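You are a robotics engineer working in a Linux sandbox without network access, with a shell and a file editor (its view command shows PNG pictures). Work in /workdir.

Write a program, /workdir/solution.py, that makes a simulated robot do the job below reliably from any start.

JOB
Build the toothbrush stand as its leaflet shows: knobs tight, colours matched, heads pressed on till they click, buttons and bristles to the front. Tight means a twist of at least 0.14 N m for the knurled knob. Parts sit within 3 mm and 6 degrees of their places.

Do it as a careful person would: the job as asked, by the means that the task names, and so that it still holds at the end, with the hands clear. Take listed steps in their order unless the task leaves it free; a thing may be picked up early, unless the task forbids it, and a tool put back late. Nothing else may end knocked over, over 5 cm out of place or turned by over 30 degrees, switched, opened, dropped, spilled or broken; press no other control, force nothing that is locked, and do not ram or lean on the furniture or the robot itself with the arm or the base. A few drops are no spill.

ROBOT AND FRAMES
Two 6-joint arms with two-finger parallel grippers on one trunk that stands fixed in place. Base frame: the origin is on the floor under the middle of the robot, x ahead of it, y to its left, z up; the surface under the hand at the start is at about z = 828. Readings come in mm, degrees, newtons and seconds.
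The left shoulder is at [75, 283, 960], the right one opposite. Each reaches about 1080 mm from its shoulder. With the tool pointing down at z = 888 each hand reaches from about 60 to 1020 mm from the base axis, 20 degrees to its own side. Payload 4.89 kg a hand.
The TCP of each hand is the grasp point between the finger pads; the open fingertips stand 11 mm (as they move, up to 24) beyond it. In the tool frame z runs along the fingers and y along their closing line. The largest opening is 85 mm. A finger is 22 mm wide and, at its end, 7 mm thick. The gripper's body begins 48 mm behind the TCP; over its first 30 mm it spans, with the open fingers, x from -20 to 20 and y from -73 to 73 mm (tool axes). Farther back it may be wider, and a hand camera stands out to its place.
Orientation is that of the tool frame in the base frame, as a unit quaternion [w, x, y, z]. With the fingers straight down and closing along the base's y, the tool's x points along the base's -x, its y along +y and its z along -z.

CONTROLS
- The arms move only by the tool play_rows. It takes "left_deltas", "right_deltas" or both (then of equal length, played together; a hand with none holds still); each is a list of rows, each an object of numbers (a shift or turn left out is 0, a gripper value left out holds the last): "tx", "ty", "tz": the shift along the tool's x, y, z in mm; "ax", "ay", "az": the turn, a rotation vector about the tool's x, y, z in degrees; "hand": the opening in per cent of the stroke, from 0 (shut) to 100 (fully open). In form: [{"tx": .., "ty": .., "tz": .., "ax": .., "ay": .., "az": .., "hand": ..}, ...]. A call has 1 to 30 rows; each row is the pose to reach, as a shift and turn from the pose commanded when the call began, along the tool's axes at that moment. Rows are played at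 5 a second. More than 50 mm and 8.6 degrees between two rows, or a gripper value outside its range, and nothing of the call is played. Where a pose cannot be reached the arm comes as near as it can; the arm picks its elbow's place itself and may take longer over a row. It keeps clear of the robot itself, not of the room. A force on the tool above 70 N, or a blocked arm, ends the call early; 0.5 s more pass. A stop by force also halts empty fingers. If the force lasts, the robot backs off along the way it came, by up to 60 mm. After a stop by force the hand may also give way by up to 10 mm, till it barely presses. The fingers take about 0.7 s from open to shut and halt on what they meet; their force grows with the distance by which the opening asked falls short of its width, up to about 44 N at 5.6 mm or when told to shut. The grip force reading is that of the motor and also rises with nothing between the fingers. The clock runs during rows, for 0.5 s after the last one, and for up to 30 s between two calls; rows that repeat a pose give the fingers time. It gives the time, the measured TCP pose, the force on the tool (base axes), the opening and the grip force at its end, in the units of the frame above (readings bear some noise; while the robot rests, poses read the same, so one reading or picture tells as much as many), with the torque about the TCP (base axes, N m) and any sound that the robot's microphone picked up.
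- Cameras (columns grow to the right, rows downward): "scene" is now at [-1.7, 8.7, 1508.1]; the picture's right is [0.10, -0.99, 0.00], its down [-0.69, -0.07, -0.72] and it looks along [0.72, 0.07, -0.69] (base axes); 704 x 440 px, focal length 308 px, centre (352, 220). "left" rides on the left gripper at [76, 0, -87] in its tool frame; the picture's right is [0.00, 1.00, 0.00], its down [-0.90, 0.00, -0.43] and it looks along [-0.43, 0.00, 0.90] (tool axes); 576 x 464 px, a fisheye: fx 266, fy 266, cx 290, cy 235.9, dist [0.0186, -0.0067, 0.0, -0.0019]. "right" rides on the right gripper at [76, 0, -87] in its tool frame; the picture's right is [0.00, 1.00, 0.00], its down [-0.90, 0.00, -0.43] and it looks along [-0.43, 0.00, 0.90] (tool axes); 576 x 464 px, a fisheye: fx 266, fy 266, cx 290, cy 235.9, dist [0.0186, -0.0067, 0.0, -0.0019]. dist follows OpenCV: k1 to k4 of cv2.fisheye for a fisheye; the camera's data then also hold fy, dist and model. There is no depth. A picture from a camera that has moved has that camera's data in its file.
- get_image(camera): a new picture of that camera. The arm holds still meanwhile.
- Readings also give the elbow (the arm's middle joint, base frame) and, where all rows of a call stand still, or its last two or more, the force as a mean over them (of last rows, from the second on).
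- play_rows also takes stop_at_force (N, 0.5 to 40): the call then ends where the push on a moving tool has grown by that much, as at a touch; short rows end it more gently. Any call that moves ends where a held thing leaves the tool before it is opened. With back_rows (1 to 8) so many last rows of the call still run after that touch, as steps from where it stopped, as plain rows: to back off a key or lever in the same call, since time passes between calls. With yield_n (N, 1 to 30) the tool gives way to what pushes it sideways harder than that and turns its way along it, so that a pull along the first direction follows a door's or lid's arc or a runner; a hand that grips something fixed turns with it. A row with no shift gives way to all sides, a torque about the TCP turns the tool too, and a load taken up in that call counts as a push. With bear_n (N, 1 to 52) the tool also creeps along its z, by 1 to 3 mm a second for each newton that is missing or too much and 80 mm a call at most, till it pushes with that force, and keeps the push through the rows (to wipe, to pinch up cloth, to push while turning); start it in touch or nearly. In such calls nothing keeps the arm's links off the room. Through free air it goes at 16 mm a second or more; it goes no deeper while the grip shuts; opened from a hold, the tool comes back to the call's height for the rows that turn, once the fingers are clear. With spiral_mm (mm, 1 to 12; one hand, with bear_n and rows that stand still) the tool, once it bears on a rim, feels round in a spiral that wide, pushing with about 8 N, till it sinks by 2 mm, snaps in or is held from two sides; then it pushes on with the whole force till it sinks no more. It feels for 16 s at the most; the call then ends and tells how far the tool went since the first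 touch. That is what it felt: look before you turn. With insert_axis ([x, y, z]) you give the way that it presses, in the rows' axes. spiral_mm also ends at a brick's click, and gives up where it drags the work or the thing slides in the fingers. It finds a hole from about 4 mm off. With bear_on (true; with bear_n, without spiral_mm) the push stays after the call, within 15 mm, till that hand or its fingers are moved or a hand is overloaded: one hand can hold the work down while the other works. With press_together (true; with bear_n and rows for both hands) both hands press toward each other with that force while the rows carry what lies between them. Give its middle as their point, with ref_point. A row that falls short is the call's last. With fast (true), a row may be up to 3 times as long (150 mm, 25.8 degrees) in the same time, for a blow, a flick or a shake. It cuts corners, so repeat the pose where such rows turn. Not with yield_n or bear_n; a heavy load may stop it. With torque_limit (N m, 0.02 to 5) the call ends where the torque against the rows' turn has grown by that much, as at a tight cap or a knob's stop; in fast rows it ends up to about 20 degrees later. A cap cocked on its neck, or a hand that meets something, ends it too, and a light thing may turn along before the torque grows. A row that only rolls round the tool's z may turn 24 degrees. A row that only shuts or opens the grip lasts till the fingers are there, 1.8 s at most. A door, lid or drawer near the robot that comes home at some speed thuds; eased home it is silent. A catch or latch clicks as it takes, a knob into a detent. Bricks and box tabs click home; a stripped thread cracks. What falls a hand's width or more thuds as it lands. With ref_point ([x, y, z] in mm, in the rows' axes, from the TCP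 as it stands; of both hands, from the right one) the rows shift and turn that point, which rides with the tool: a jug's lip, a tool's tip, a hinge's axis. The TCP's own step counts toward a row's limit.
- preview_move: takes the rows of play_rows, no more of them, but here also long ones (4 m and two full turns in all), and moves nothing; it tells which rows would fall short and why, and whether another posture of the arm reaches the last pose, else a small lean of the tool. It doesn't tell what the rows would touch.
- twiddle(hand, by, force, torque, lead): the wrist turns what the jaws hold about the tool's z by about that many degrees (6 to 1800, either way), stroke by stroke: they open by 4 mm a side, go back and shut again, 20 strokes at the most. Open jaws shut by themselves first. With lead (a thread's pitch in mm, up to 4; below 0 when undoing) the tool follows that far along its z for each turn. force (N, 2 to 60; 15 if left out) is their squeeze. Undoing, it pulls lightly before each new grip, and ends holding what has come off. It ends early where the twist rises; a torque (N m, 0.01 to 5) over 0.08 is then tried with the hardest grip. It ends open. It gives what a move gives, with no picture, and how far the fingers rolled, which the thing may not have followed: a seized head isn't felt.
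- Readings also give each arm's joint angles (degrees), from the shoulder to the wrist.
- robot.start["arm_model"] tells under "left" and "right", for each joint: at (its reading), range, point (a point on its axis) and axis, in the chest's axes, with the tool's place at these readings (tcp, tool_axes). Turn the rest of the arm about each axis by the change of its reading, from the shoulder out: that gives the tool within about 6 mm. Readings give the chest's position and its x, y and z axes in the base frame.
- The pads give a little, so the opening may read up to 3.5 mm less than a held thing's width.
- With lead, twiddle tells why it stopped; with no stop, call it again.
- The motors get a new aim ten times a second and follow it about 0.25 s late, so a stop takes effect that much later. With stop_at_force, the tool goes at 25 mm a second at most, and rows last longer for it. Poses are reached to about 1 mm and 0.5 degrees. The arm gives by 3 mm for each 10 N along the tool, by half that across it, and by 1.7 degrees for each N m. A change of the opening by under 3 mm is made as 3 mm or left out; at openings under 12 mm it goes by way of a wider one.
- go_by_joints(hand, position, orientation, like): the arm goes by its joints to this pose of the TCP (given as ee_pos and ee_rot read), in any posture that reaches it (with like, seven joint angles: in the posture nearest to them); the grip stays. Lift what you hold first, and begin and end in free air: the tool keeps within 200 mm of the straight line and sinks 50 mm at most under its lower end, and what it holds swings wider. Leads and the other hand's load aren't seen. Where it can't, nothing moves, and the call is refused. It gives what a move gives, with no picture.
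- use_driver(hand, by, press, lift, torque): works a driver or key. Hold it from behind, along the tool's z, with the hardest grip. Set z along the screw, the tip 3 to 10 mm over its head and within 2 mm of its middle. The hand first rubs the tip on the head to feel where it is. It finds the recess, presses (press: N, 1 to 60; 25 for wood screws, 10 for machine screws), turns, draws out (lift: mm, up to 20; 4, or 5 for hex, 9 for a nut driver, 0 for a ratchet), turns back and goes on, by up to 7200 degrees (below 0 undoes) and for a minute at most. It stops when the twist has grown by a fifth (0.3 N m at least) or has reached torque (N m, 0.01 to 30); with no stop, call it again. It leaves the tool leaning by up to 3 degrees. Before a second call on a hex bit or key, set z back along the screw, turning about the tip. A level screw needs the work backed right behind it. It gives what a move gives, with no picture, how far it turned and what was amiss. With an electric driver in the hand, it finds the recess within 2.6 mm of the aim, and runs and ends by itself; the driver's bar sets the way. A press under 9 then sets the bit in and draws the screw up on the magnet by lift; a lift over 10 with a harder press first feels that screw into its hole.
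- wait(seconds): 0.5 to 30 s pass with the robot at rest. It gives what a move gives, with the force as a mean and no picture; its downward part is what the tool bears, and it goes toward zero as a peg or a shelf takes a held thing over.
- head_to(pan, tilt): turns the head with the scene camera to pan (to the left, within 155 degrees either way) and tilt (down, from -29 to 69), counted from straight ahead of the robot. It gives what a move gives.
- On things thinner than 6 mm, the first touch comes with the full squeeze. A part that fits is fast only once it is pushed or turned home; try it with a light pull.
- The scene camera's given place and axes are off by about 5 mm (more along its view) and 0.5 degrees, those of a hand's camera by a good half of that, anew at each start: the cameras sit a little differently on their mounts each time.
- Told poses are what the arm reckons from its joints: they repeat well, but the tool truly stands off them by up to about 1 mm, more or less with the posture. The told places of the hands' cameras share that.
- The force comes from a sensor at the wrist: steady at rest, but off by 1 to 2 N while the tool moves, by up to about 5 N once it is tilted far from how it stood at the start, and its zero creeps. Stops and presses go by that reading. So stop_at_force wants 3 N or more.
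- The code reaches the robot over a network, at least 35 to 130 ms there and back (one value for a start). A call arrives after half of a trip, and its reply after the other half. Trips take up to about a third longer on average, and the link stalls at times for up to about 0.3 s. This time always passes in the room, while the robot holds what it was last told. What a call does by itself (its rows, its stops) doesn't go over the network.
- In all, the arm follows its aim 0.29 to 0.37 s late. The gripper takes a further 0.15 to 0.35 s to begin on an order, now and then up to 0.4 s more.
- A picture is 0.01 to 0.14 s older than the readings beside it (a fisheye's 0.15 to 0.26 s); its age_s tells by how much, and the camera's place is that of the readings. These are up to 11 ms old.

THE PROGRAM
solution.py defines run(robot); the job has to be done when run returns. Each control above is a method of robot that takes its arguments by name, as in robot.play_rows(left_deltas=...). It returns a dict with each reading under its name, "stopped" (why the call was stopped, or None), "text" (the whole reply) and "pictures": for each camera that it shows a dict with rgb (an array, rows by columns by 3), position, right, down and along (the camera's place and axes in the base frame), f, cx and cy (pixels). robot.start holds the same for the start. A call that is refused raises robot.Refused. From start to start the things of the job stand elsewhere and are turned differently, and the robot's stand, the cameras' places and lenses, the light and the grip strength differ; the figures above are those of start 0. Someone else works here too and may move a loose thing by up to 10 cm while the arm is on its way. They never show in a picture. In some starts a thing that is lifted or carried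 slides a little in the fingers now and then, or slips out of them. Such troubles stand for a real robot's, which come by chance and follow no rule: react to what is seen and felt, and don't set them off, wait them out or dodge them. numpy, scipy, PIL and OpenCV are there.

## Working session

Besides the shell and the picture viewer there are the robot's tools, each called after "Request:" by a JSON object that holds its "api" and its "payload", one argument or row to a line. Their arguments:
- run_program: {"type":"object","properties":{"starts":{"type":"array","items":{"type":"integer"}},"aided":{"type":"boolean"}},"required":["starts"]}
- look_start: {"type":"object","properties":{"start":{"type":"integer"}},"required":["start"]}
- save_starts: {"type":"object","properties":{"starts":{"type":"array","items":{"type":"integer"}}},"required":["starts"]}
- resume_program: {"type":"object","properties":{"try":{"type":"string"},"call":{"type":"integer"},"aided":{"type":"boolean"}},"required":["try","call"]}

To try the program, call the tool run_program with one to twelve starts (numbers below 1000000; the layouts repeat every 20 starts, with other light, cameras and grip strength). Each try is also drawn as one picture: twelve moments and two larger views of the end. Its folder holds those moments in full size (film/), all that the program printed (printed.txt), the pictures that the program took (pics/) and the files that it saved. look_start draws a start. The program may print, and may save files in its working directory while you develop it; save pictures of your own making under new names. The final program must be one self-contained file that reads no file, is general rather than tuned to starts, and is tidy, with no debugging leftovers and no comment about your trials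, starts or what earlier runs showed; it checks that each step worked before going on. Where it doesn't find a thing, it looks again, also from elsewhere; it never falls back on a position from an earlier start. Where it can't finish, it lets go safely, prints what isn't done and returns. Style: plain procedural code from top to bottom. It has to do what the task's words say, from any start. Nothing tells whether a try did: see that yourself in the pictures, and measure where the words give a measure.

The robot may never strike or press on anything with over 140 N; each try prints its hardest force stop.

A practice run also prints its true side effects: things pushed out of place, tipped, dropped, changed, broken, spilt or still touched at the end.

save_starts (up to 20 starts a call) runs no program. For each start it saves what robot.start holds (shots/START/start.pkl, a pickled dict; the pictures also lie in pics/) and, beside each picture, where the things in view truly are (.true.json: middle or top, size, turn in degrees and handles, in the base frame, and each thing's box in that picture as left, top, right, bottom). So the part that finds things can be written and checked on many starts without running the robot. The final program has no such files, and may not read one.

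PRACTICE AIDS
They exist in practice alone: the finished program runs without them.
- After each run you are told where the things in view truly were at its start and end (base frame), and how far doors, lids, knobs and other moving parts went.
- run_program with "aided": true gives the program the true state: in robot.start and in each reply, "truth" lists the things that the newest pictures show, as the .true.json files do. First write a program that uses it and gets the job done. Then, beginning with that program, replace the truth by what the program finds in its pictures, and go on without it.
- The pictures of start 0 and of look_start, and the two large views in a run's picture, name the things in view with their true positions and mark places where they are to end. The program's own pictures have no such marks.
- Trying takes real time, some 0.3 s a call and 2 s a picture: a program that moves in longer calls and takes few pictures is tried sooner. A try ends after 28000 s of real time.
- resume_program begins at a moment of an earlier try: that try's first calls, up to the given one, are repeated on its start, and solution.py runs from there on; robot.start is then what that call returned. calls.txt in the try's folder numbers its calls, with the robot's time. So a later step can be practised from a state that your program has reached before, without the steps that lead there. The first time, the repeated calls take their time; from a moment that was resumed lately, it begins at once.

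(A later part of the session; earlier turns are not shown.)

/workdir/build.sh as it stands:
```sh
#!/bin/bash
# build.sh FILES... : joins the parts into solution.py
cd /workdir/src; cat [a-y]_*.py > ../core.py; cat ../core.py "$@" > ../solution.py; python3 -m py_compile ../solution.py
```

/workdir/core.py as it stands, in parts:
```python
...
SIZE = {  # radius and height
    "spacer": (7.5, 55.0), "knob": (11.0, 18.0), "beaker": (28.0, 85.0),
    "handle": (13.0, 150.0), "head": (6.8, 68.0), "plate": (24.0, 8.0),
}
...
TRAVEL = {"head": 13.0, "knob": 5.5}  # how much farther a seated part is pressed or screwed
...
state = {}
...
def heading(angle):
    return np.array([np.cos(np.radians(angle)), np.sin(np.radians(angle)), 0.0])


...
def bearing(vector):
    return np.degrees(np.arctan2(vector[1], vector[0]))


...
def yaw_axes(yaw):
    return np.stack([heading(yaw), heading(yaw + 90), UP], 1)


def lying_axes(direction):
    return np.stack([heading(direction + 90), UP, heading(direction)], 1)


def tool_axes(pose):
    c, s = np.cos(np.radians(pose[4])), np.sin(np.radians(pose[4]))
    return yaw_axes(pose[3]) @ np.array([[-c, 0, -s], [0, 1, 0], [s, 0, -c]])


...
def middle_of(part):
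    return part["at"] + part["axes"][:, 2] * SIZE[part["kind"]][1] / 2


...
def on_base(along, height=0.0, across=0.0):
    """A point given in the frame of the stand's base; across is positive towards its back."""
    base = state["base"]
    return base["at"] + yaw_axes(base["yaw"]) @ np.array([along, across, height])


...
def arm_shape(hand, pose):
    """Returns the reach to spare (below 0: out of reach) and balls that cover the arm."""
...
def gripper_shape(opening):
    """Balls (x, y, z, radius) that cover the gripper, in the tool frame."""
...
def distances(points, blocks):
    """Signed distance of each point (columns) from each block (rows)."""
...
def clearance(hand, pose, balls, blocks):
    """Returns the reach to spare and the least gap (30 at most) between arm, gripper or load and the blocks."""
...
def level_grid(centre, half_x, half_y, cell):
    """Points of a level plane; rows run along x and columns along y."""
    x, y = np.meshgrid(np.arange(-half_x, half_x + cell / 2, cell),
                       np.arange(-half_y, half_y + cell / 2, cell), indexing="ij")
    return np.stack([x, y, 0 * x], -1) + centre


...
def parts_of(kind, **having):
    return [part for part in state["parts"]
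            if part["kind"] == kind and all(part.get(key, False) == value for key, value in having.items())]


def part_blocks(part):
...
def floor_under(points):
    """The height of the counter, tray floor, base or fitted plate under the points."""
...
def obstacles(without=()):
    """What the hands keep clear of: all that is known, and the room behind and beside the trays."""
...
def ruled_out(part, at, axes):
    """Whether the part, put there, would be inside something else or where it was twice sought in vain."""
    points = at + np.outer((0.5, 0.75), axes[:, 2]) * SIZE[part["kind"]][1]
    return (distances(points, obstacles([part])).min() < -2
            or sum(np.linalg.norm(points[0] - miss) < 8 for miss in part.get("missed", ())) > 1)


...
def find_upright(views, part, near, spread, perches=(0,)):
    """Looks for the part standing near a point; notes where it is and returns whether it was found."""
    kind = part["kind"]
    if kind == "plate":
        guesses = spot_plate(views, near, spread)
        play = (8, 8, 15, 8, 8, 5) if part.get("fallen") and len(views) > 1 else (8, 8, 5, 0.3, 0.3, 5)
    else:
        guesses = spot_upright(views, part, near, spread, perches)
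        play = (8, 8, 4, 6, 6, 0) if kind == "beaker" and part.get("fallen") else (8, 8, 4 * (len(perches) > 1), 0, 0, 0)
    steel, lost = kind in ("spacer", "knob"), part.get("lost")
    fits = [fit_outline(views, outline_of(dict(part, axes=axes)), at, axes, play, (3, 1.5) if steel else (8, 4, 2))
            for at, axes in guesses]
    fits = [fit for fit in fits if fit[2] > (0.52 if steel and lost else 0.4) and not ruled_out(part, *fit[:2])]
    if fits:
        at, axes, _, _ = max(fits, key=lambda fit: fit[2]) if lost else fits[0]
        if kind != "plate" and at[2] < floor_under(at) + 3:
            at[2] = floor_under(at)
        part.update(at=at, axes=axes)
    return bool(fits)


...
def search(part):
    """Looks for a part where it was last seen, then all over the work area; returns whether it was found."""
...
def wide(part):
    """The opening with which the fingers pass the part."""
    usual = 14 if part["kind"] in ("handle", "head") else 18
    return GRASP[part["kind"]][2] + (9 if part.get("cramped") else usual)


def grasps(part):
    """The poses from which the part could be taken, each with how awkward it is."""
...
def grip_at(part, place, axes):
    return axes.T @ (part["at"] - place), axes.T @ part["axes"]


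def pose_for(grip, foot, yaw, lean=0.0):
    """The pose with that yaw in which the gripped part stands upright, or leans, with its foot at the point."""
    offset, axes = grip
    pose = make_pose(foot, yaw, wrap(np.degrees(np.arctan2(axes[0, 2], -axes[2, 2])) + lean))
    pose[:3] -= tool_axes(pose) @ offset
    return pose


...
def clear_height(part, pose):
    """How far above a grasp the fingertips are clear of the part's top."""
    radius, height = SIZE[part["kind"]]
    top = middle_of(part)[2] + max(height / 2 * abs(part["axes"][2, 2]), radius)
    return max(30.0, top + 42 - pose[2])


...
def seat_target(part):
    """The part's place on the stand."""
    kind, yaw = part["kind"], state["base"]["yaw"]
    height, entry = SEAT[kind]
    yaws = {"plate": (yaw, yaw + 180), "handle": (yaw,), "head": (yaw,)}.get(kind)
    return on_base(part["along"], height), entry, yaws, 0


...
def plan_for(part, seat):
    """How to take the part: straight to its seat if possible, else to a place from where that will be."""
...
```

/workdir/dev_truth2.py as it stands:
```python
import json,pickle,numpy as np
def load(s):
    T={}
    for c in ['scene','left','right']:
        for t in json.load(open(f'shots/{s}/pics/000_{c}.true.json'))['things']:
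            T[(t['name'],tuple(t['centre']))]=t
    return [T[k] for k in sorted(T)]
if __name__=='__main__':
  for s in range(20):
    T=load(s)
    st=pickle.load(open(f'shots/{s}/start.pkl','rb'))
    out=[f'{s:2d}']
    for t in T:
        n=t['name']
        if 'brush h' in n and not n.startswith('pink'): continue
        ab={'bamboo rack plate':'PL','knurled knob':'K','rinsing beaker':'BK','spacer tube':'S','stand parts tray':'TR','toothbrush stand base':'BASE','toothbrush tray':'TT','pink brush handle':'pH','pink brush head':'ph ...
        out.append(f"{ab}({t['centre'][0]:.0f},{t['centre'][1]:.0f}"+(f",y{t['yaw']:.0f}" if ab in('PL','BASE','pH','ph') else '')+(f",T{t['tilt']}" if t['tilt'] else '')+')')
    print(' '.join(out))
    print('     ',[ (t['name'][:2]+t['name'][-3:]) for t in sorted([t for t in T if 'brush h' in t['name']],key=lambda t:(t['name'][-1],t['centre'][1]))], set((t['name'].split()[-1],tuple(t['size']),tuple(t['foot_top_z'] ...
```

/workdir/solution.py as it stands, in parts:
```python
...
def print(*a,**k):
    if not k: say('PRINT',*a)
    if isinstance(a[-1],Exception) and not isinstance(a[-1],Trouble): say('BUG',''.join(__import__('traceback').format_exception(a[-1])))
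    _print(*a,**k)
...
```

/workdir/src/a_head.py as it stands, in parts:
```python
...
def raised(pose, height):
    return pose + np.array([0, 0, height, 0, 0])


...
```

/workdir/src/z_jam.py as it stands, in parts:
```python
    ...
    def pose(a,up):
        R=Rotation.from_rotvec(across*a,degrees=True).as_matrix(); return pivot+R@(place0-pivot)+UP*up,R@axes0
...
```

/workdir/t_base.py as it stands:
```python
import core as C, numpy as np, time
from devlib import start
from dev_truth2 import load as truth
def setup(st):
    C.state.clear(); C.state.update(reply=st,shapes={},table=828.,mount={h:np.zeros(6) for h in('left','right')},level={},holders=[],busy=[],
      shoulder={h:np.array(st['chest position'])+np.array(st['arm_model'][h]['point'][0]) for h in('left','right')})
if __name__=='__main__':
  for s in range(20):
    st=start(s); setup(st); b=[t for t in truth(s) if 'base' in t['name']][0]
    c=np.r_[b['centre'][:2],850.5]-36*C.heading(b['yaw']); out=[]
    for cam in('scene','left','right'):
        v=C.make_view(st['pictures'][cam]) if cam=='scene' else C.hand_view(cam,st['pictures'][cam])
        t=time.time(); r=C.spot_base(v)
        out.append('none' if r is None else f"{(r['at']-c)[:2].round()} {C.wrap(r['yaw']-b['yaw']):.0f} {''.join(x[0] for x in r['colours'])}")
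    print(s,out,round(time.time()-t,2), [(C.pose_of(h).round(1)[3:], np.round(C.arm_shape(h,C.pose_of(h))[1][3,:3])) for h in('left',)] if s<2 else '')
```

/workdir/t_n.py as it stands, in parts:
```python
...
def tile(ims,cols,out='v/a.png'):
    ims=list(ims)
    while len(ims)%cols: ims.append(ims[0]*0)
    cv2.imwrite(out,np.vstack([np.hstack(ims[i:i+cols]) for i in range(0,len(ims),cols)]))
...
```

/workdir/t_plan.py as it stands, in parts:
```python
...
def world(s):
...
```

```bash
cd /workdir && sed -n '/DROPPED.*head/,/pressed/p' runs/023_start99/out.txt | tail -n +7 | cut -c1-165 | head -60; grep -B3 -A14 "knob is not where" runs/023_start99/out.txt | cut -c1-165 | head -24
```

```text
 598.5  find green head False 0.0  0.34(58) 0.25(43) 0.22(37) 0.23(40) 0.29(50) 0.17(30) v78
 598.5  lying green head True [621.8, -23.2, 836.9] [0.82, 0.58, 0.01] err [-1.4, -1.6, 2.3] yaw -91.8 lean 89.5/90 0.90(155) 0.47(82) v78
 622.3  find green head False [621.8, -23.2, 836.9] err [-1.4, -1.6, 2.3] yaw -91.8 lean 89.5/90 0.20(56) 0.24(70) 0.24(69) 0.16(45) 0.20(56) 0.18(52) v83
 622.3  lying green head True [622.1, -24.2, 834.4] [0.8, 0.59, 0.01] err [-1.5, -2.0, -0.4] yaw -90.5 lean 89.6/90 0.84(243) 0.32(93) v83
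 622.3  examined True err [-1.5, -2.0, -0.4] yaw -90.5 lean 89.6/90 [0.8, 0.59, 0.01]
 622.3  plan None
 622.3  plan ('left', [636.0, -14.0, 855.0, 36.0, -5.0], 30, [631.0, 15.0, 839.0], 90)
 636.0  took True [635.9, -14.1, 854.6, 36.5, -5.0] F=[0.2, -0.4, 0.0] op=13.3
 641.6  down 4 N left 9.2 [646.2, 24.1, 854.7, 30.3, -4.7] F=[0.0, -0.3, 0.5] op=13.3
 655.0  find green head True [638.3, 19.0, 827.1] err [-23.7, -16.0, 26.1] yaw -89.7 lean 0.0/90 0.42(72) 0.42(73) 0.43(75) 0.28(49) 0.27(47) 0.38(65) v86
 676.5  find green head False [638.3, 19.0, 827.1] err [-23.7, -16.0, 26.1] yaw -89.7 lean 0.0/90 0.33(95) 0.20(57) 0.34(97) 0.21(60) 0.20(59) 0.23(66) v91
 676.5  lying green head True [630.7, 15.5, 835.4] [0.86, 0.51, -0.01] err [-2.0, -2.3, 0.1] yaw -89.5 lean 90.4/90 0.83(241) 0.30(88) v91
 676.5  examined True err [-2.0, -2.3, 0.1] yaw -89.5 lean 90.4/90 [0.86, 0.51, -0.01]
 676.5  plan None
 676.5  plan ('left', [649.0, 26.0, 855.0, 30.0, 5.0], 30, [631.0, 15.0, 839.0], 90)
 688.9  took True [648.2, 25.8, 855.5, 30.6, 5.0] F=[0.2, 0.1, -0.2] op=13.3
 694.2  down 4 N left 10.1 [649.2, 24.7, 855.9, 30.2, 4.4] F=[0.5, 0.3, -0.1] op=13.3
 707.6  find green head False 0.0  0.36(62) 0.41(71) 0.41(72) 0.39(67) 0.31(54) 0.21(36) v94
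 707.6  lying green head True [631.6, 14.5, 833.2] [0.85, 0.51, 0.08] err [-2.3, -3.0, 0.9] yaw -89.0 lean 85.5/90 0.76(132) 0.49(85) v94
 730.2  find green head False [631.6, 14.5, 833.2] err [-2.3, -3.0, 0.9] yaw -89.0 lean 85.5/90 0.34(97) 0.23(65) 0.21(59) 0.21(59) 0.22(63) 0.16(45) v99
 730.2  lying green head True [632.2, 15.0, 835.1] [0.86, 0.51, -0.0] err [-1.5, -2.8, 0.0] yaw -89.6 lean 90.1/90 0.87(250) 0.41(118) v99
 730.2  examined True err [-1.5, -2.8, 0.0] yaw -89.6 lean 90.1/90 [0.86, 0.51, -0.0]
 730.2  plan None
 730.2  plan ('left', [644.0, 22.0, 856.0, 30.0, -15.0], 30, [631.0, 15.0, 839.0], 90)
 743.4  took True [643.9, 21.8, 856.3, 30.5, -14.7] F=[0.1, -0.4, 0.3] op=13.3
 748.8  down 4 N left 9.4 [642.5, 22.1, 856.0, 30.0, -14.8] F=[0.3, -1.0, 1.2] op=13.3
 762.2  find green head True [638.9, 19.4, 827.1] err [-24.1, -15.6, 26.1] yaw -90.0 lean 0.0/90 0.48(82) 0.44(76) 0.16(27) 0.28(48) 0.41(70) 0.25(44) v102
 783.9  find green head False [638.9, 19.4, 827.1] err [-24.1, -15.6, 26.1] yaw -90.0 lean 0.0/90 0.35(102) 0.22(64) 0.35(100) 0.36(103) 0.20(59) 0.20(57) v107
 783.9  lying green head True [631.5, 15.6, 834.4] [0.87, 0.5, 0.02] err [-2.1, -2.4, 0.2] yaw -90.2 lean 88.7/90 0.84(243) 0.33(96) v107
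 783.9  examined True err [-2.1, -2.4, 0.2] yaw -90.2 lean 88.7/90 [0.87, 0.5, 0.02]
 783.9  plan None
 783.9  plan ('left', [637.0, 19.0, 856.0, 30.0, -35.0], 30, [631.0, 15.0, 839.0], 90)
 796.8  took True [636.5, 18.3, 856.4, 29.9, -35.1] F=[-0.4, -0.8, 1.1] op=13.3
 802.2  down 4 N left 9.3 [637.0, 18.3, 856.6, 30.0, -34.0] F=[-0.1, -0.7, 2.5] op=13.3
 815.5  find green head True [639.0, 19.0, 827.1] err [-24.0, -16.0, 26.1] yaw -90.0 lean 0.0/90 0.45(77) 0.36(63) 0.28(49) 0.39(67) 0.30(53) 0.38(65) v110
 837.0  find green head False [639.0, 19.0, 827.1] err [-24.0, -16.0, 26.1] yaw -90.0 lean 0.0/90 0.34(99) 0.21(60) 0.35(101) 0.24(69) 0.15(44) 0.18(53) v115
 837.0  lying green head True [631.3, 15.4, 834.8] [0.87, 0.5, 0.02] err [-2.2, -2.8, 0.6] yaw -90.3 lean 88.6/90 0.83(240) 0.33(95) v115
 837.0  examined True err [-2.2, -2.8, 0.6] yaw -90.3 lean 88.6/90 [0.87, 0.5, 0.02]
 837.0  plan None
 837.0  plan ('left', [649.0, 26.0, 855.0, 30.0, 5.0], 30, [631.0, 15.0, 839.0], 90)
 849.0  took True [649.6, 25.9, 854.8, 29.7, 5.4] F=[0.2, -0.2, 0.0] op=13.3
 854.4  down 4 N left 10.2 [650.9, 26.1, 855.1, 30.2, 6.8] F=[-0.4, -0.5, -0.4] op=13.3
 867.6  find green head True [747.0, 90.4, 912.6] err [83.0, 55.4, 111.6] yaw -89.8 lean 0.0/90 0.40(69) 0.42(73) 0.28(49) 0.28(48) 0.27(47) 0.39(67) v118
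 889.4  find green head False [747.0, 90.4, 912.6] err [83.0, 55.4, 111.6] yaw -89.8 lean 0.0/90 0.06(18) 0.10(30) 0.11(33) 0.10(28) 0.19(54) 0.14(39) v123
 889.4  lying green head False [747.0, 90.4, 912.6]  err [83.0, 55.4, 111.6] yaw -89.8 lean 0.0/90 0.11(32) 0.15(42) v123
 889.4  examined False err [83.0, 55.4, 111.6] yaw -89.8 lean 0.0/90 [0.0, 0.0, 1.0]
 889.4  lying green head True [631.5, 15.1, 833.6] [0.86, 0.51, 0.09] err [-3.4, -2.5, 1.7] yaw -89.2 lean 84.8/90 0.79(137) 0.30(52) v123
 915.4  find green head False [631.5, 15.1, 833.6] err [-3.4, -2.5, 1.7] yaw -89.2 lean 84.8/90 0.33(94) 0.24(68) 0.24(68) 0.14(40) 0.18(53) 0.16(45) v128
 915.4  lying green head True [632.3, 16.0, 835.0] [0.87, 0.5, 0.0] err [-2.3, -2.0, 0.1] yaw -90.0 lean 89.9/90 0.83(238) 0.36(103) v128
 915.4  examined True err [-2.3, -2.0, 0.1] yaw -90.0 lean 89.9/90 [0.87, 0.5, 0.0]
 915.4  plan None
 915.4  plan ('left', [644.0, 23.0, 856.0, 30.0, -15.0], 30, [631.0, 15.0, 839.0], 90)
 928.2  took True [643.6, 23.0, 855.9, 30.0, -14.9] F=[0.2, -0.5, 0.9] op=13.3
 933.5  down 4 N left 9.5 [642.5, 22.4, 855.8, 30.0, -14.9] F=[0.0, -0.6, 1.9] op=13.3
 946.7  find green head True [638.9, 19.7, 827.1] err [-23.1, -16.3, 26.1] yaw -90.0 lean 0.0/90 0.42(72) 0.43(74) 0.41(72) 0.27(46) 0.33(58) 0.23(39) v131
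 968.2  find green head False [638.9, 19.7, 827.1] err [-23.1, -16.3, 26.1] yaw -90.0 lean 0.0/90 0.32(93) 0.24(68) 0.33(94) 0.17(49) 0.19(55) 0.17(50) v136
 968.2  lying green head True [630.8, 16.1, 834.9] [0.87, 0.49, 0.01] err [-1.7, -3.0, 0.1] yaw -90.3 lean 89.6/90 0.80(230) 0.33(96) v136
 968.2  examined True err [-1.7, -3.0, 0.1] yaw -90.3 lean 89.6/90 [0.87, 0.49, 0.01]
 968.2  plan None
 968.2  plan ('left', [639.0, 21.0, 857.0, -150.0, 25.0], -30, [631.0, 15.0, 839.0], -90)
 165.1 INSTALL knob -106.0 cpu 12
 165.1  plan ('left', [717.0, 442.0, 859.0, 60.0, 10.0], 30, [752.0, 228.0, 918.0], 0)
 174.8  find knob False [716.1, 439.8, 831.1] err [-0.9, -0.2, -0.9] yaw -4.0 lean 0.0/0  v34
 174.8   ! take the knob is not where it was 
 174.8 PRINT Mishap: the knob is not where it was
 174.8 RECOVER [718.0, 441.7, 892.9, 60.1, 10.0] F=[-0.2, 0.3, 0.4] op=40.2
 190.8  find knob True [715.3, 439.8, 831.1] err [-1.7, -0.2, -0.9] yaw -4.0 lean 0.0/0 0.67(72) 0.74(80) 0.66(71) 0.35(29) 0.31(34) 0.32(35) v37
 214.8  find knob True [716.4, 439.8, 831.1] err [-0.6, -0.2, -0.9] yaw -4.0 lean 0.0/0 0.83(149) 0.26(47) 0.24(44) 0.26(47) v42
 214.8  examined True err [-0.6, -0.2, -0.9] yaw -4.0 lean 0.0/0 [0.0, 0.0, 1.0]
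 214.8  plan ('left', [718.0, 442.0, 859.0, 60.0, 10.0], 30, [752.0, 228.0, 918.0], 0)
 228.1  took True [718.4, 442.8, 859.7, 60.4, 9.6] F=[0.5, 0.7, 0.1] op=21.7
 233.7  stand True [754.4, 121.1, 849.6] -88.63 0.79(145)
 233.7  grip [-1.2, 0.0, 28.8] err [-0.1, -0.5, -0.6] yaw -4.3 lean 0.2/0 0.00(0) v43
 235.0  poise miss [0.4, -0.4, -0.1] [754.5, 229.4, 955.8, 30.0, 9.5] F=[0.0, 0.7, -0.3] op=21.7
 236.6  down 4 N left 2.9 [755.2, 229.0, 946.6, 30.0, 9.4] F=[-0.3, 0.0, 0.2] op=21.7
 241.9  stand True [753.7, 121.3, 849.6] -88.46 0.81(151)
 253.7   roll 312 [750.4, 227.2, 945.4, -160.8, -0.2] F=[0.5, -0.4, -2.9] op=21.7 [0.01, 0.08, -0.01] 17.4
 260.7 INSTALL knob 106.0 cpu 17
 260.7  plan ('left', [662.0, 436.0, 858.0, -15.0, 0.0], -15, [757.0, 15.0, 918.0], 0)
```

```bash
cd /workdir && cat > t_sh.py <<'EOF'
import re,glob,numpy as np,collections
R=collections.defaultdict(list)
for f in sorted(glob.glob('runs/0[12]*/out.txt')):
    if f[5:8]<'016': continue
    for l in open(f):
        m=re.search(r'find (?:\w+ )?(\w+) (True|False) \[.*?\] err \[(.*?)\] .*lean \S+/(\d+) (.*)v\d+',l)
        if not m: continue
        e=np.linalg.norm(eval(m[3])); sh=[(float(a),int(b)) for a,b in re.findall(r'(\S+)\((\d+)\)',m[5])]
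        if not sh: R[m[1],'nofit'].append(0); continue
        s,c=max(sh); multi=c/max(s,.01)>{'head':100,'handle':120,'spacer':60,'knob':40,'beaker':130,'plate':260}[m[1]]
        R[m[1],('good' if e<5 and int(m[4])<20 else 'bad')+' '+m[2]+(' multi' if multi else '')].append(s)
for k in sorted(R): v=np.sort(R[k]); print(k,len(v),v[:5].tolist() if 'good' in k[1] else v[-5:].tolist())
EOF
python3 t_sh.py; python3 t_n.py 023_start99 34 43 && cat t_plan.py | head -30
```

```text
('beaker', 'good True') 79 [0.5, 0.54, 0.56, 0.58, 0.6]
('beaker', 'good True multi') 25 [0.77, 0.78, 0.79, 0.79, 0.79]
('beaker', 'nofit') 24 [0, 0, 0, 0, 0]
('handle', 'good False') 1 [0.38]
('handle', 'good True') 51 [0.41, 0.42, 0.45, 0.46, 0.46]
('handle', 'good True multi') 106 [0.58, 0.62, 0.63, 0.63, 0.64]
('head', 'bad False multi') 13 [0.33, 0.34, 0.34, 0.35, 0.36]
('head', 'bad True multi') 7 [0.43, 0.43, 0.43, 0.45, 0.48]
('head', 'good True') 53 [0.65, 0.68, 0.7, 0.7, 0.72]
('head', 'good True multi') 108 [0.58, 0.59, 0.6, 0.6, 0.61]
('knob', 'bad True multi') 20 [0.52, 0.52, 0.52, 0.55, 0.57]
('knob', 'good False multi') 1 [0.09]
('knob', 'good True') 28 [0.58, 0.89, 0.95, 1.0, 1.0]
('knob', 'good True multi') 60 [0.42, 0.59, 0.67, 0.7, 0.7]
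('knob', 'nofit') 6 [0, 0, 0, 0, 0]
('plate', 'good True') 15 [0.59, 0.82, 0.87, 0.88, 0.89]
('plate', 'good True multi') 27 [0.73, 0.73, 0.76, 0.76, 0.76]
('spacer', 'bad True multi') 6 [0.45, 0.47, 0.47, 0.51, 0.55]
('spacer', 'good True') 47 [0.67, 0.67, 0.71, 0.79, 0.79]
('spacer', 'good True multi') 75 [0.65, 0.66, 0.66, 0.67, 0.68]
('spacer', 'nofit') 6 [0, 0, 0, 0, 0]
import core as C, numpy as np, time, sys
from t_base import setup
from devlib import start
from dev_truth2 import load as truth
from t_fit import tpart
def world(s):
    st=start(s); setup(st); T=truth(s); get=lambda n:[t for t in T if n in t['name']]
    b=get('base')[0]; C.state.update(working='left',base=dict(at=np.r_[b['centre'][:2],850.5]-36*C.heading(b['yaw']),yaw=b['yaw'],colours=list(C.COLOURS)))
    P=[p for p in map(tpart,T) if p]
    for p in P:
        p['last seen']=p['at']
        if p['kind'] in C.HOLDERS: C.state['holders'].append(C.post(p['at'],*C.HOLDERS[p['kind']]))
        p['axes']=C.yaw_axes(p.pop('yaw')); p['lost']=False
        if p['kind'] not in('handle','head'): del p['colour']
    pl=get('plate')[0]
    C.state.update(parts=P,trays=dict(left=dict(at=np.r_[pl['centre'][:2],828]-65*C.heading(pl['yaw']+90),yaw=pl['yaw'],room=160),right=dict(at=np.r_[np.mean([t['centre'] for t in get('brush h')],0)[:2],828],yaw=get('handle')[0]['yaw'])))
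def fake(part,along):
    part['along']=along; out=[]
    for i in range(3):
        t=time.time(); d=C.choose_grip(part,[C.seat_target(part)]); plan=d or C.choose_grip(part,C.resting_targets(part)); t=time.time()-t
        if plan is None: out.append('FAIL'); break
        h,pose,tg,yaw=plan; C.state['working']=h; g=C.grip_at(part,pose[:3],C.tool_axes(pose)); q=C.pose_for(g,tg[0],yaw)
        out.append(f"{h[0]}{pose[3]:.0f}>{yaw:.0f}"+(f"/{pose[4]:.0f}" if abs(pose[4])>1 else '')+('' if d else '*')+(f'({t:.1f}s)' if t>.8 else ''))
        part['at']=tg[0].copy(); part['axes']=C.tool_axes(q)@g[1]
        if d: break
    part['placed']=part['done']=True; part['at']=C.seat_target(part)[0]-C.UP*{'head':13,'knob':5.5}.get(part['kind'],0)
    print(part['kind'][:2]+':'+','.join(out),end=' ')
if __name__=='__main__':
  C.install=fake; C.survey=lambda:None
  for s in (map(int,sys.argv[1:]) if sys.argv[1:] else range(20)):
```

View /workdir/v/a.png

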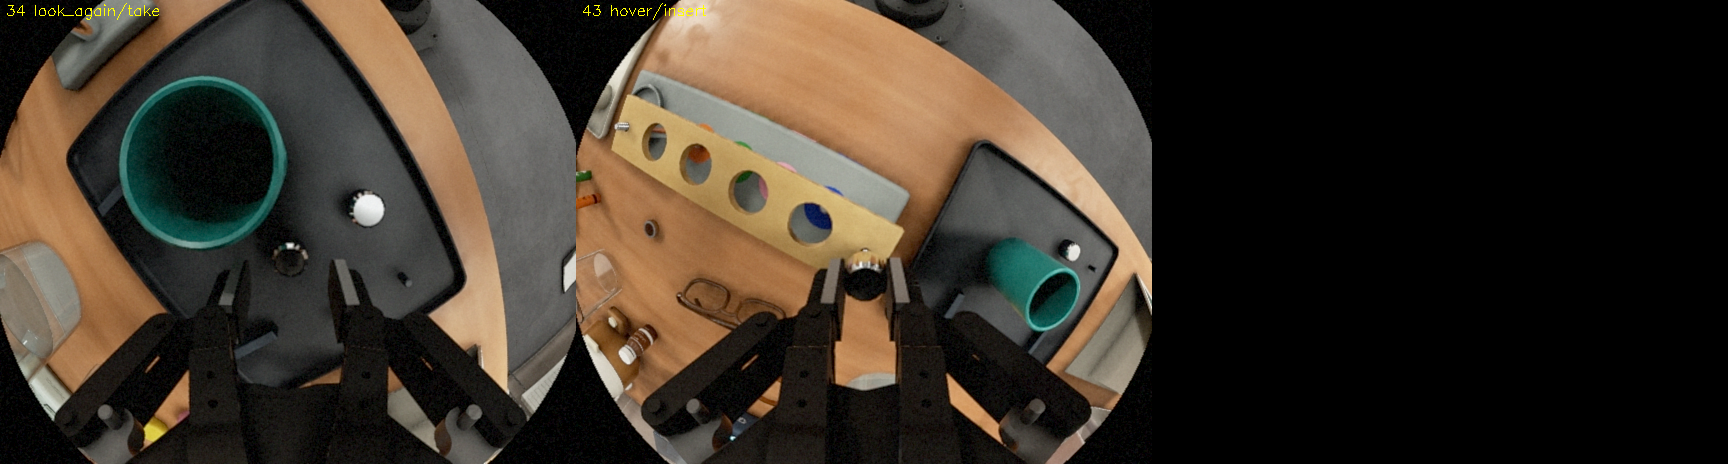

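```bash
cd /workdir && python3 - <<'EOF'
def sub(f,a,b):
    s=open(f).read(); assert s.count(a)==1,(f,a,s.count(a)); open(f,'w').write(s.replace(a,b))
sub('src/f_find.py','''    fits = [fit for fit in fits if fit[2] > (0.52 if steel and lost else 0.4) and not ruled_out(part, *fit[:2])]''',
'''    least = 0.52 if lost and (steel or kind == "head") else 0.4
    fits = [fit for fit in fits if fit[2] > least and not ruled_out(part, *fit[:2])]''')
EOF
./build.sh dev.txt; cat > t_fall.py <<'EOF'
"""Random fallen poses: how many regrasps the planner needs to get the part to its seat."""
import core as C, numpy as np, sys, time, t_plan, os
ORDER=['spacer','plate','knob','handle','head','beaker']
def scene(n):
    rng=np.random.default_rng(n); t_plan.world(n%20); S=C.state; S['busy']=[]
    kind=['head','handle','spacer','beaker','knob'][(n//20)%5]
    for k in ORDER:
        places={'spacer':C.RODS,'knob':C.RODS,'plate':[0],'beaker':[C.RING]}.get(k,C.DISCS); ps=C.parts_of(k)
        stop=rng.integers(len(ps)) if k==kind else 99
        for i,(p,a) in enumerate(zip(ps,places)):
            p['along']=a
            if i==stop: break
            p.update(placed=True,at=C.seat_target(p)[0]-C.UP*C.TRAVEL.get(k,0),axes=C.yaw_axes(S['base']['yaw']))
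        if k==kind: break
    src=p['at'].copy(); dst=C.seat_target(p)[0]; r,L=C.SIZE[kind]
    while True:
        mid=src+rng.random()*(dst-src)+rng.normal(0,55,3); d=rng.uniform(0,360)
        pts=mid+np.outer(np.linspace(-L/2+r*.7,L/2-r*.7,7),C.heading(d)); fl=C.floor_under(pts); pts[:,2]=fl+r
        if np.ptp(fl)<1 and fl[0]<860 and C.distances(pts,C.obstacles([p])[1:]).min()>r-.5 and mid[0]>S['trays']['left']['at'][0]-150: break
    p.update(at=pts[3]-L/2*C.heading(d),axes=C.lying_axes(d),fallen=True); return p
def one(n):
    p=scene(n); out=[]; where=np.round(C.middle_of(p)-C.on_base(0)).astype(int).tolist(); t0=time.time()
    for i in range(7):
        seat=C.seat_target(p)
        try: h,pose,tg,yaw=C.plan_for(p,seat)
        except C.Trouble: out.append('FAIL'); break
        p.setdefault('tried',[]).append(pose); C.state['working']=h
        if tg is seat: break
        g=C.grip_at(p,pose[:3],C.tool_axes(pose)); q=C.pose_for(g,tg[0],yaw,tg[3]); A=C.tool_axes(q)@g[1]
        p['at']=tg[0].copy()
        if tg[3]: p['at'][2]=828+C.SIZE[p['kind']][0]; p['axes']=C.lying_axes(C.bearing(A[:,2])); out.append(f'L{C.bearing(A[:,2]):.0f}')
        else: p['axes']=C.yaw_axes(np.random.default_rng(n+i).uniform(0,360) if i==0 or out[-1][0]=='L' else C.bearing(A[:,0])); out.append('S')
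    else: out.append('LOOP')
    return n,p['kind'],where,out,round(time.time()-t0)
if __name__=='__main__':
    import multiprocessing as M, collections
    with M.Pool(2) as P: R=P.map(one,range(int(sys.argv[1]),int(sys.argv[2])),1)
    for k in ORDER:
        if any(r[1]==k for r in R): print(k,dict(collections.Counter(r[3][-1] if r[3][-1:] in(['FAIL'],['LOOP']) else len(r[3]) for r in R if r[1]==k)))
    for r in [r for r in R if len(r[3])>2 or 'FAIL' in r[3]][:int(os.environ.get('N',14))]: print(r)
    print('max cpu',max(r[4] for r in R))
EOF
time python3 t_fall.py 0 100
```

```text
spacer {2: 4, 1: 10, 'FAIL': 6}
knob {1: 6, 2: 3, 'LOOP': 5, 'FAIL': 6}
handle {'FAIL': 8, 1: 8, 2: 4}
head {1: 12, 2: 5, 'LOOP': 1, 6: 1, 'FAIL': 1}
beaker {2: 2, 1: 15, 'FAIL': 3}
(15, 'head', [-87, -189, -16], ['L45', 'L30', 'L30', 'L30', 'L30', 'L30', 'L150', 'LOOP'], 10)
(18, 'head', [-71, -49, -16], ['L45', 'L45', 'L45', 'L45', 'L135', 'S'], 9)
(19, 'head', [-106, -217, -16], ['FAIL'], 1)
(20, 'handle', [41, -56, 13], ['FAIL'], 2)
(22, 'handle', [153, -213, -10], ['FAIL'], 0)
(31, 'handle', [-39, 14, 13], ['FAIL'], 1)
(32, 'handle', [-53, -71, -10], ['FAIL'], 2)
(33, 'handle', [-37, -214, -10], ['FAIL'], 2)
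(36, 'handle', [-86, -301, -6], ['FAIL'], 1)
(37, 'handle', [162, -87, -10], ['FAIL'], 1)
(39, 'handle', [-66, -220, -10], ['FAIL'], 2)
(42, 'spacer', [14, 285, -11], ['FAIL'], 1)
(44, 'spacer', [-30, 320, -11], ['FAIL'], 0)
(45, 'spacer', [17, 301, -11], ['FAIL'], 1)
max cpu 27
real	2m47.291s
user	5m11.313s
sys	0m0.455s
```

```bash
cd /workdir && cat > t_fall2.py <<'EOF'
from t_fall import *
import cv2
def why(n):
    p=scene(n); p['cramped']=True; blocks=C.obstacles([p]); balls=C.gripper_shape(C.wide(p)); best=(-99,); ok=0
    for pose,c in C.grasps(p):
        for h in ('left','right'):
            spare=min(C.arm_shape(h,pose)[0],C.arm_shape(h,C.raised(pose,C.clear_height(p,pose)))[0])
            if spare<2: continue
            g=min(C.clearance(h,C.raised(pose,z),balls,blocks)[1]-m for z,m in((0,1.5),(12,3),(40,3)))
            ok+=g>=0
            if g>best[0]: best=(round(g,1),h,pose)
    if ok: return n,p['kind'],'grasps ok',ok
    im=np.full((300,440,3),255,np.uint8); m=C.middle_of(p); G=C.level_grid(m*(1,1,0),149.5,219.5,1.)[::-1,::-1]
    for z,col in ((830,235),(840,200),(848,170),(880,120),(908,90),(960,40)):
        d=C.distances(G.reshape(-1,3)+(0,0,z),blocks[1:]).min(0).reshape(300,440); im[d<0]=col
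    d=C.distances(G.reshape(-1,3)+(0,0,m[2]),np.array(C.part_blocks(p))).min(0).reshape(300,440); im[d<0]=(0,0,255)
    cv2.putText(im,f"{n} {p['kind']} {best[0]} x{m[0]:.0f} y{m[1]:.0f}",(5,15),0,.5,(255,0,0),1)
    return n,p['kind'],best[0],cv2.resize(im,None,fx=.8,fy=.8,interpolation=cv2.INTER_AREA)
if __name__=='__main__':
    import multiprocessing as M
    from t_n import tile
    with M.Pool(2) as P: R=P.map(why,range(int(sys.argv[1]),int(sys.argv[2])),1)
    print([r[:3] for r in R if r[2]!='grasps ok'])
    tile([r[3] for r in R if r[2]!='grasps ok'],5)
EOF
time python3 t_fall2.py 0 100
```

```text
[(19, 'head', np.float64(-5.8)), (20, 'handle', np.float64(-10.8)), (22, 'handle', np.float64(-43.9)), (31, 'handle', np.float64(-12.6)), (32, 'handle', np.float64(-13.0)), (33, 'handle', np.float64(-6.5)), (36, 'handle', np.float64(-4.9)), (37, 'handle', np.float64(-21.0)), (39, 'handle', np.float64(-4.6)), (42, 'spacer', np.float64(-5.5)), (44, 'spacer', np.float64(-4.3)), (45, 'spacer', np.float64(-8.1)), (49, 'spacer', np.float64(-2.2)), (56, 'spacer', np.float64(-9.3)), (57, 'spacer', np.float64(-2.6)), (64, 'beaker', np.float64(-0.7)), (69, 'beaker', np.float64(-4.1)), (70, 'beaker', np.float64(-13.9)), (87, 'knob', np.float64(-4.5)), (92, 'knob', np.float64(-1.7)), (96, 'knob', np.float64(-3.9)), (97, 'knob', np.float64(-4.4)), (98, 'knob', np.float64(-12.9)), (99, 'knob', np.float64(-5.5))]
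real	3m16.927s
user	4m53.635s
sys	1m0.780s
```

View /workdir/v/a.png

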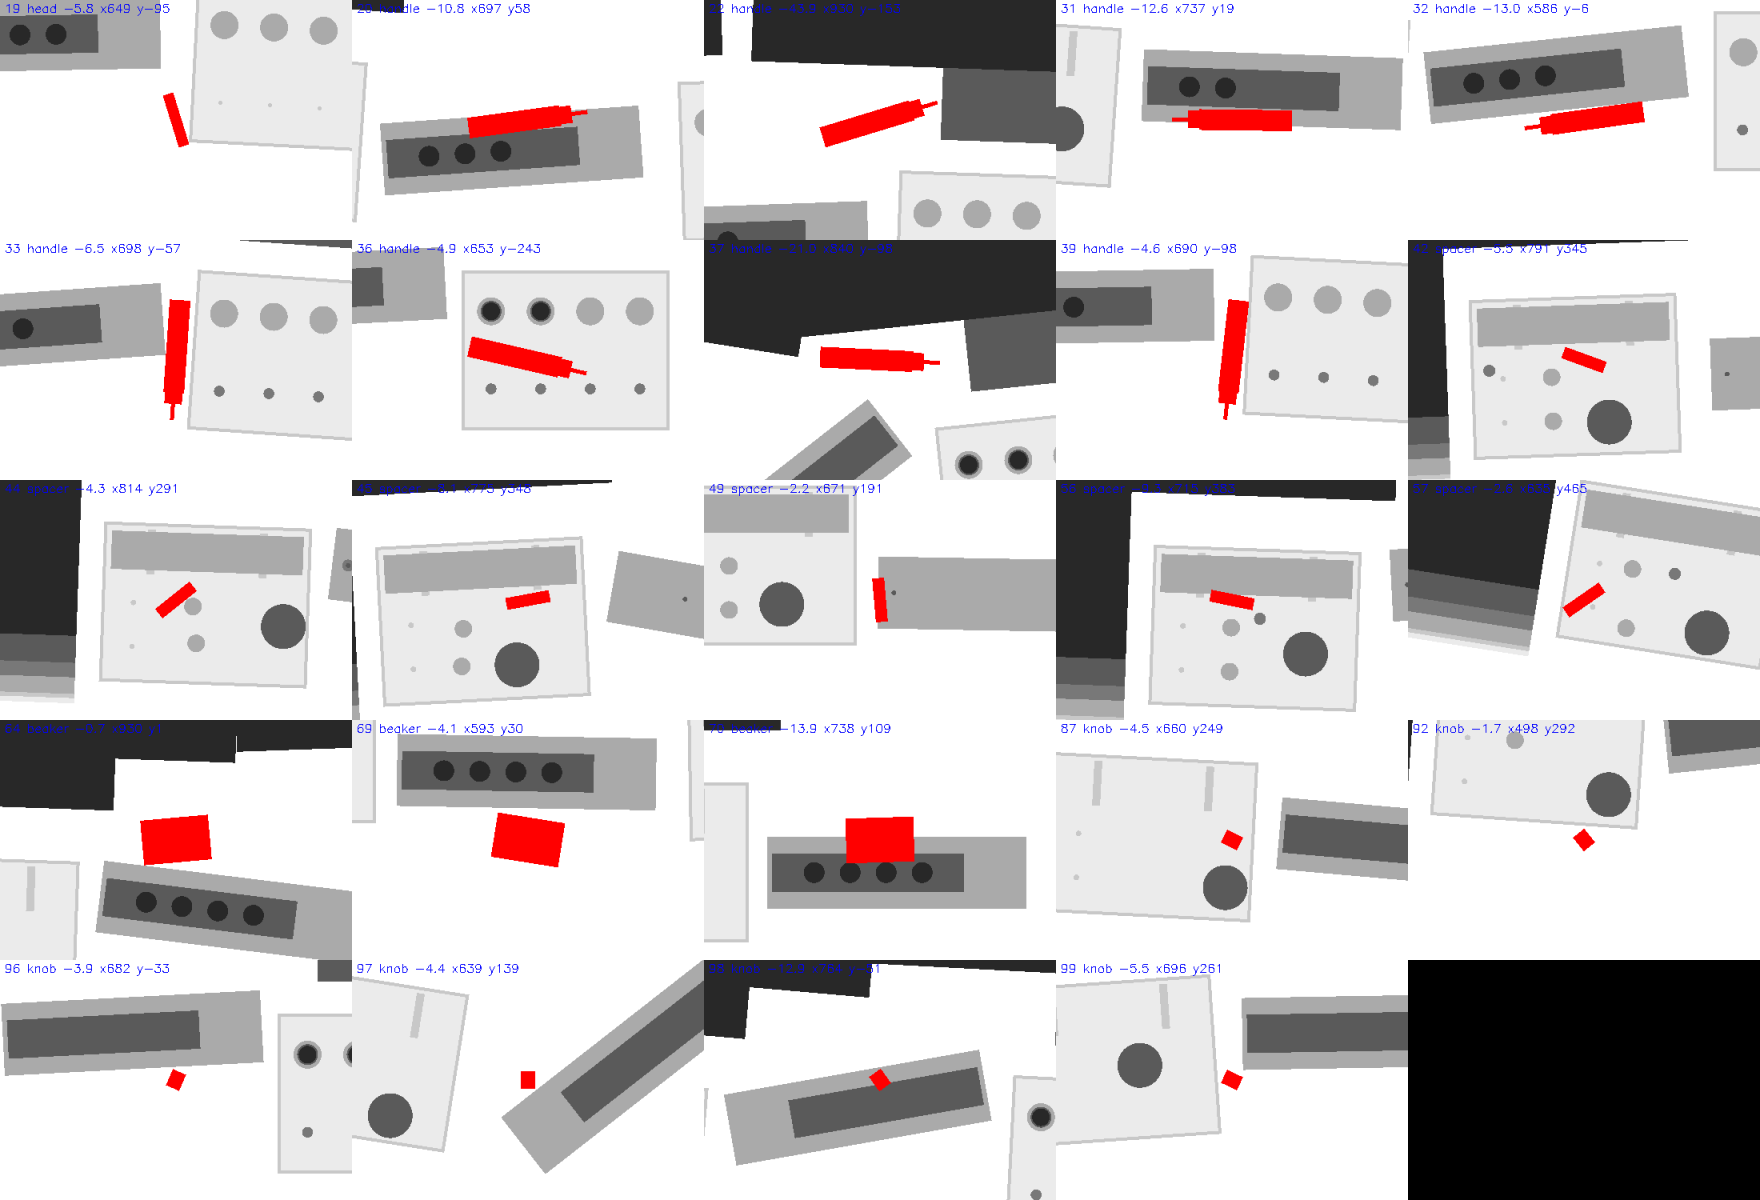

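```bash
cd /workdir && for f in runs/0[12]*/out.txt; do python3 - "$f" <<'EOF'
import sys,re
L=open(sys.argv[1]).read().split('\n')
for i,l in enumerate(L):
    if 'DROPPED' in l or ('PRINT' in l and ('left the tool' in l or 'slipped' in l)):
        j=next((k for k in range(i+1,len(L)) if 'INSTALL' in L[k] or 'END' in L[k]),len(L)-1)
        name=[x for x in L[:i] if 'INSTALL' in x][-1].split('INSTALL')[1].split(' cpu')[0]
        ex=[x for x in L[i:j] if 'examined True' in x]; ok=any(re.search(r'inspect .* True (True|False)',x) for x in L[i:j]) or any('roll' in x for x in L[i:j])
        k=L.index(ex[0]) if ex else None
        pos=[x for x in L[i:k] if 'True [' in x][-1].split('True')[1].split('err')[0] if ex else '-'
        dt=float(L[j].split()[0])-float(l.split()[0]) if L[j].strip() else -1
        print(sys.argv[1][5:-8],name,'forced' if 'DROPPED' in l else 'NATURAL',pos,ex[0].split('lean')[1][:9] if ex and 'lean' in ex[0] else '',ok,round(dt),sum('no way' in x for x in L[i:j] if 'PRINT' in x))
EOF
done
```

```text
013_start13  spacer -106.0 NATURAL -  False 329 0
020_start40  spacer -106.0 forced -  False 242 0
020_start47  knob -106.0 forced  [668.7, 347.4, 831.8]   0.0/0 [- True 75 0
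020_start47  blue handle -67.5 forced  [661.3, -223.8, 831.8]   0.0/0 [0 True 69 0
020_start47  beaker 159.0 forced -  False 152 0
020_start53  knob 106.0 forced  [716.9, 9.8, 861.1] [0.64, 0.77, 0.0]   90.0/0 [ False 649 11
022_start88  plate 0.0 NATURAL  [704.3, 262.2, 844.5]   7.1/8 [- True 67 0
022_start90  pink handle -22.5 NATURAL -  True 15 0
023_start95  blue handle -67.5 NATURAL  [713.2, -320.9, 831.7]   0.0/0 [0 True 72 0
023_start95  blue head -67.5 forced  [621.4, -245.1, 831.7]   0.0/0 [0 True 66 0
023_start96  knob -106.0 forced  [691.9, 340.6, 832.4]   0.0/0 [0 True 76 0
023_start96  pink head -22.5 forced  [694.5, -83.9, 857.5] [0.3, 0.95, 0.01]   89.7/90  True 240 0
023_start98  orange head 67.5 forced  [665.6, -192.7, 827.7]   0.0/0 [0 True 70 0
023_start99  green head 22.5 forced  [622.1, -24.2, 834.4] [0.8, 0.59, 0.01]   89.6/90  True 539 0
```

```bash
cd /workdir; ls; wc -l src/*; cat build.sh
```

```text
__pycache__
build.sh
core.py
dev_cal.py
dev_col.py
dev_geo.py
dev_reach.py
dev_truth.py
dev_truth2.py
devlib.py
explib.py
lint.py
mkdrop.py
old
pics
runs
shots
solution.py
src
start0
t_base.py
t_cal.py
t_cl.py
t_d.py
t_data.py
t_det.py
t_fall.py
t_fall2.py
t_fc.py
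t_find.py
t_fit.py
t_fit2.py
t_gr.py
t_h.py
t_h2.py
t_h3.py
t_h4.py
t_h5.py
t_k.py
t_kn.py
t_lab.py
t_lab2.py
t_lab3.py
t_leaf.py
t_lp.py
t_ly.py
t_m.py
t_m2.py
t_m3.py
t_mock.py
t_n.py
t_plan.py
t_prof.py
t_rad.py
t_rand.py
t_reg.py
t_reg2.py
t_sh.py
t_sp.py
t_tray.py
t_wb.py
t_x.py
t_y.py
v
   132 src/a_head.py
    94 src/b_arm.py
   146 src/c_move.py
   324 src/d_see.py
    70 src/dev.txt
   129 src/e_world.py
   268 src/f_find.py
   155 src/g_survey.py
   163 src/h_plan.py
   487 src/i_handle.py
    59 src/j_main.py
     1 src/known.txt
    30 src/z_data.py
    27 src/z_drop.py
    27 src/z_jam.py
     1 src/z_none.py
   129 src/z_phys.py
  2242 total
#!/bin/bash
# build.sh FILES... : joins the parts into solution.py
cd /workdir/src; cat [a-y]_*.py > ../core.py; cat ../core.py "$@" > ../solution.py; python3 -m py_compile ../solution.py
```

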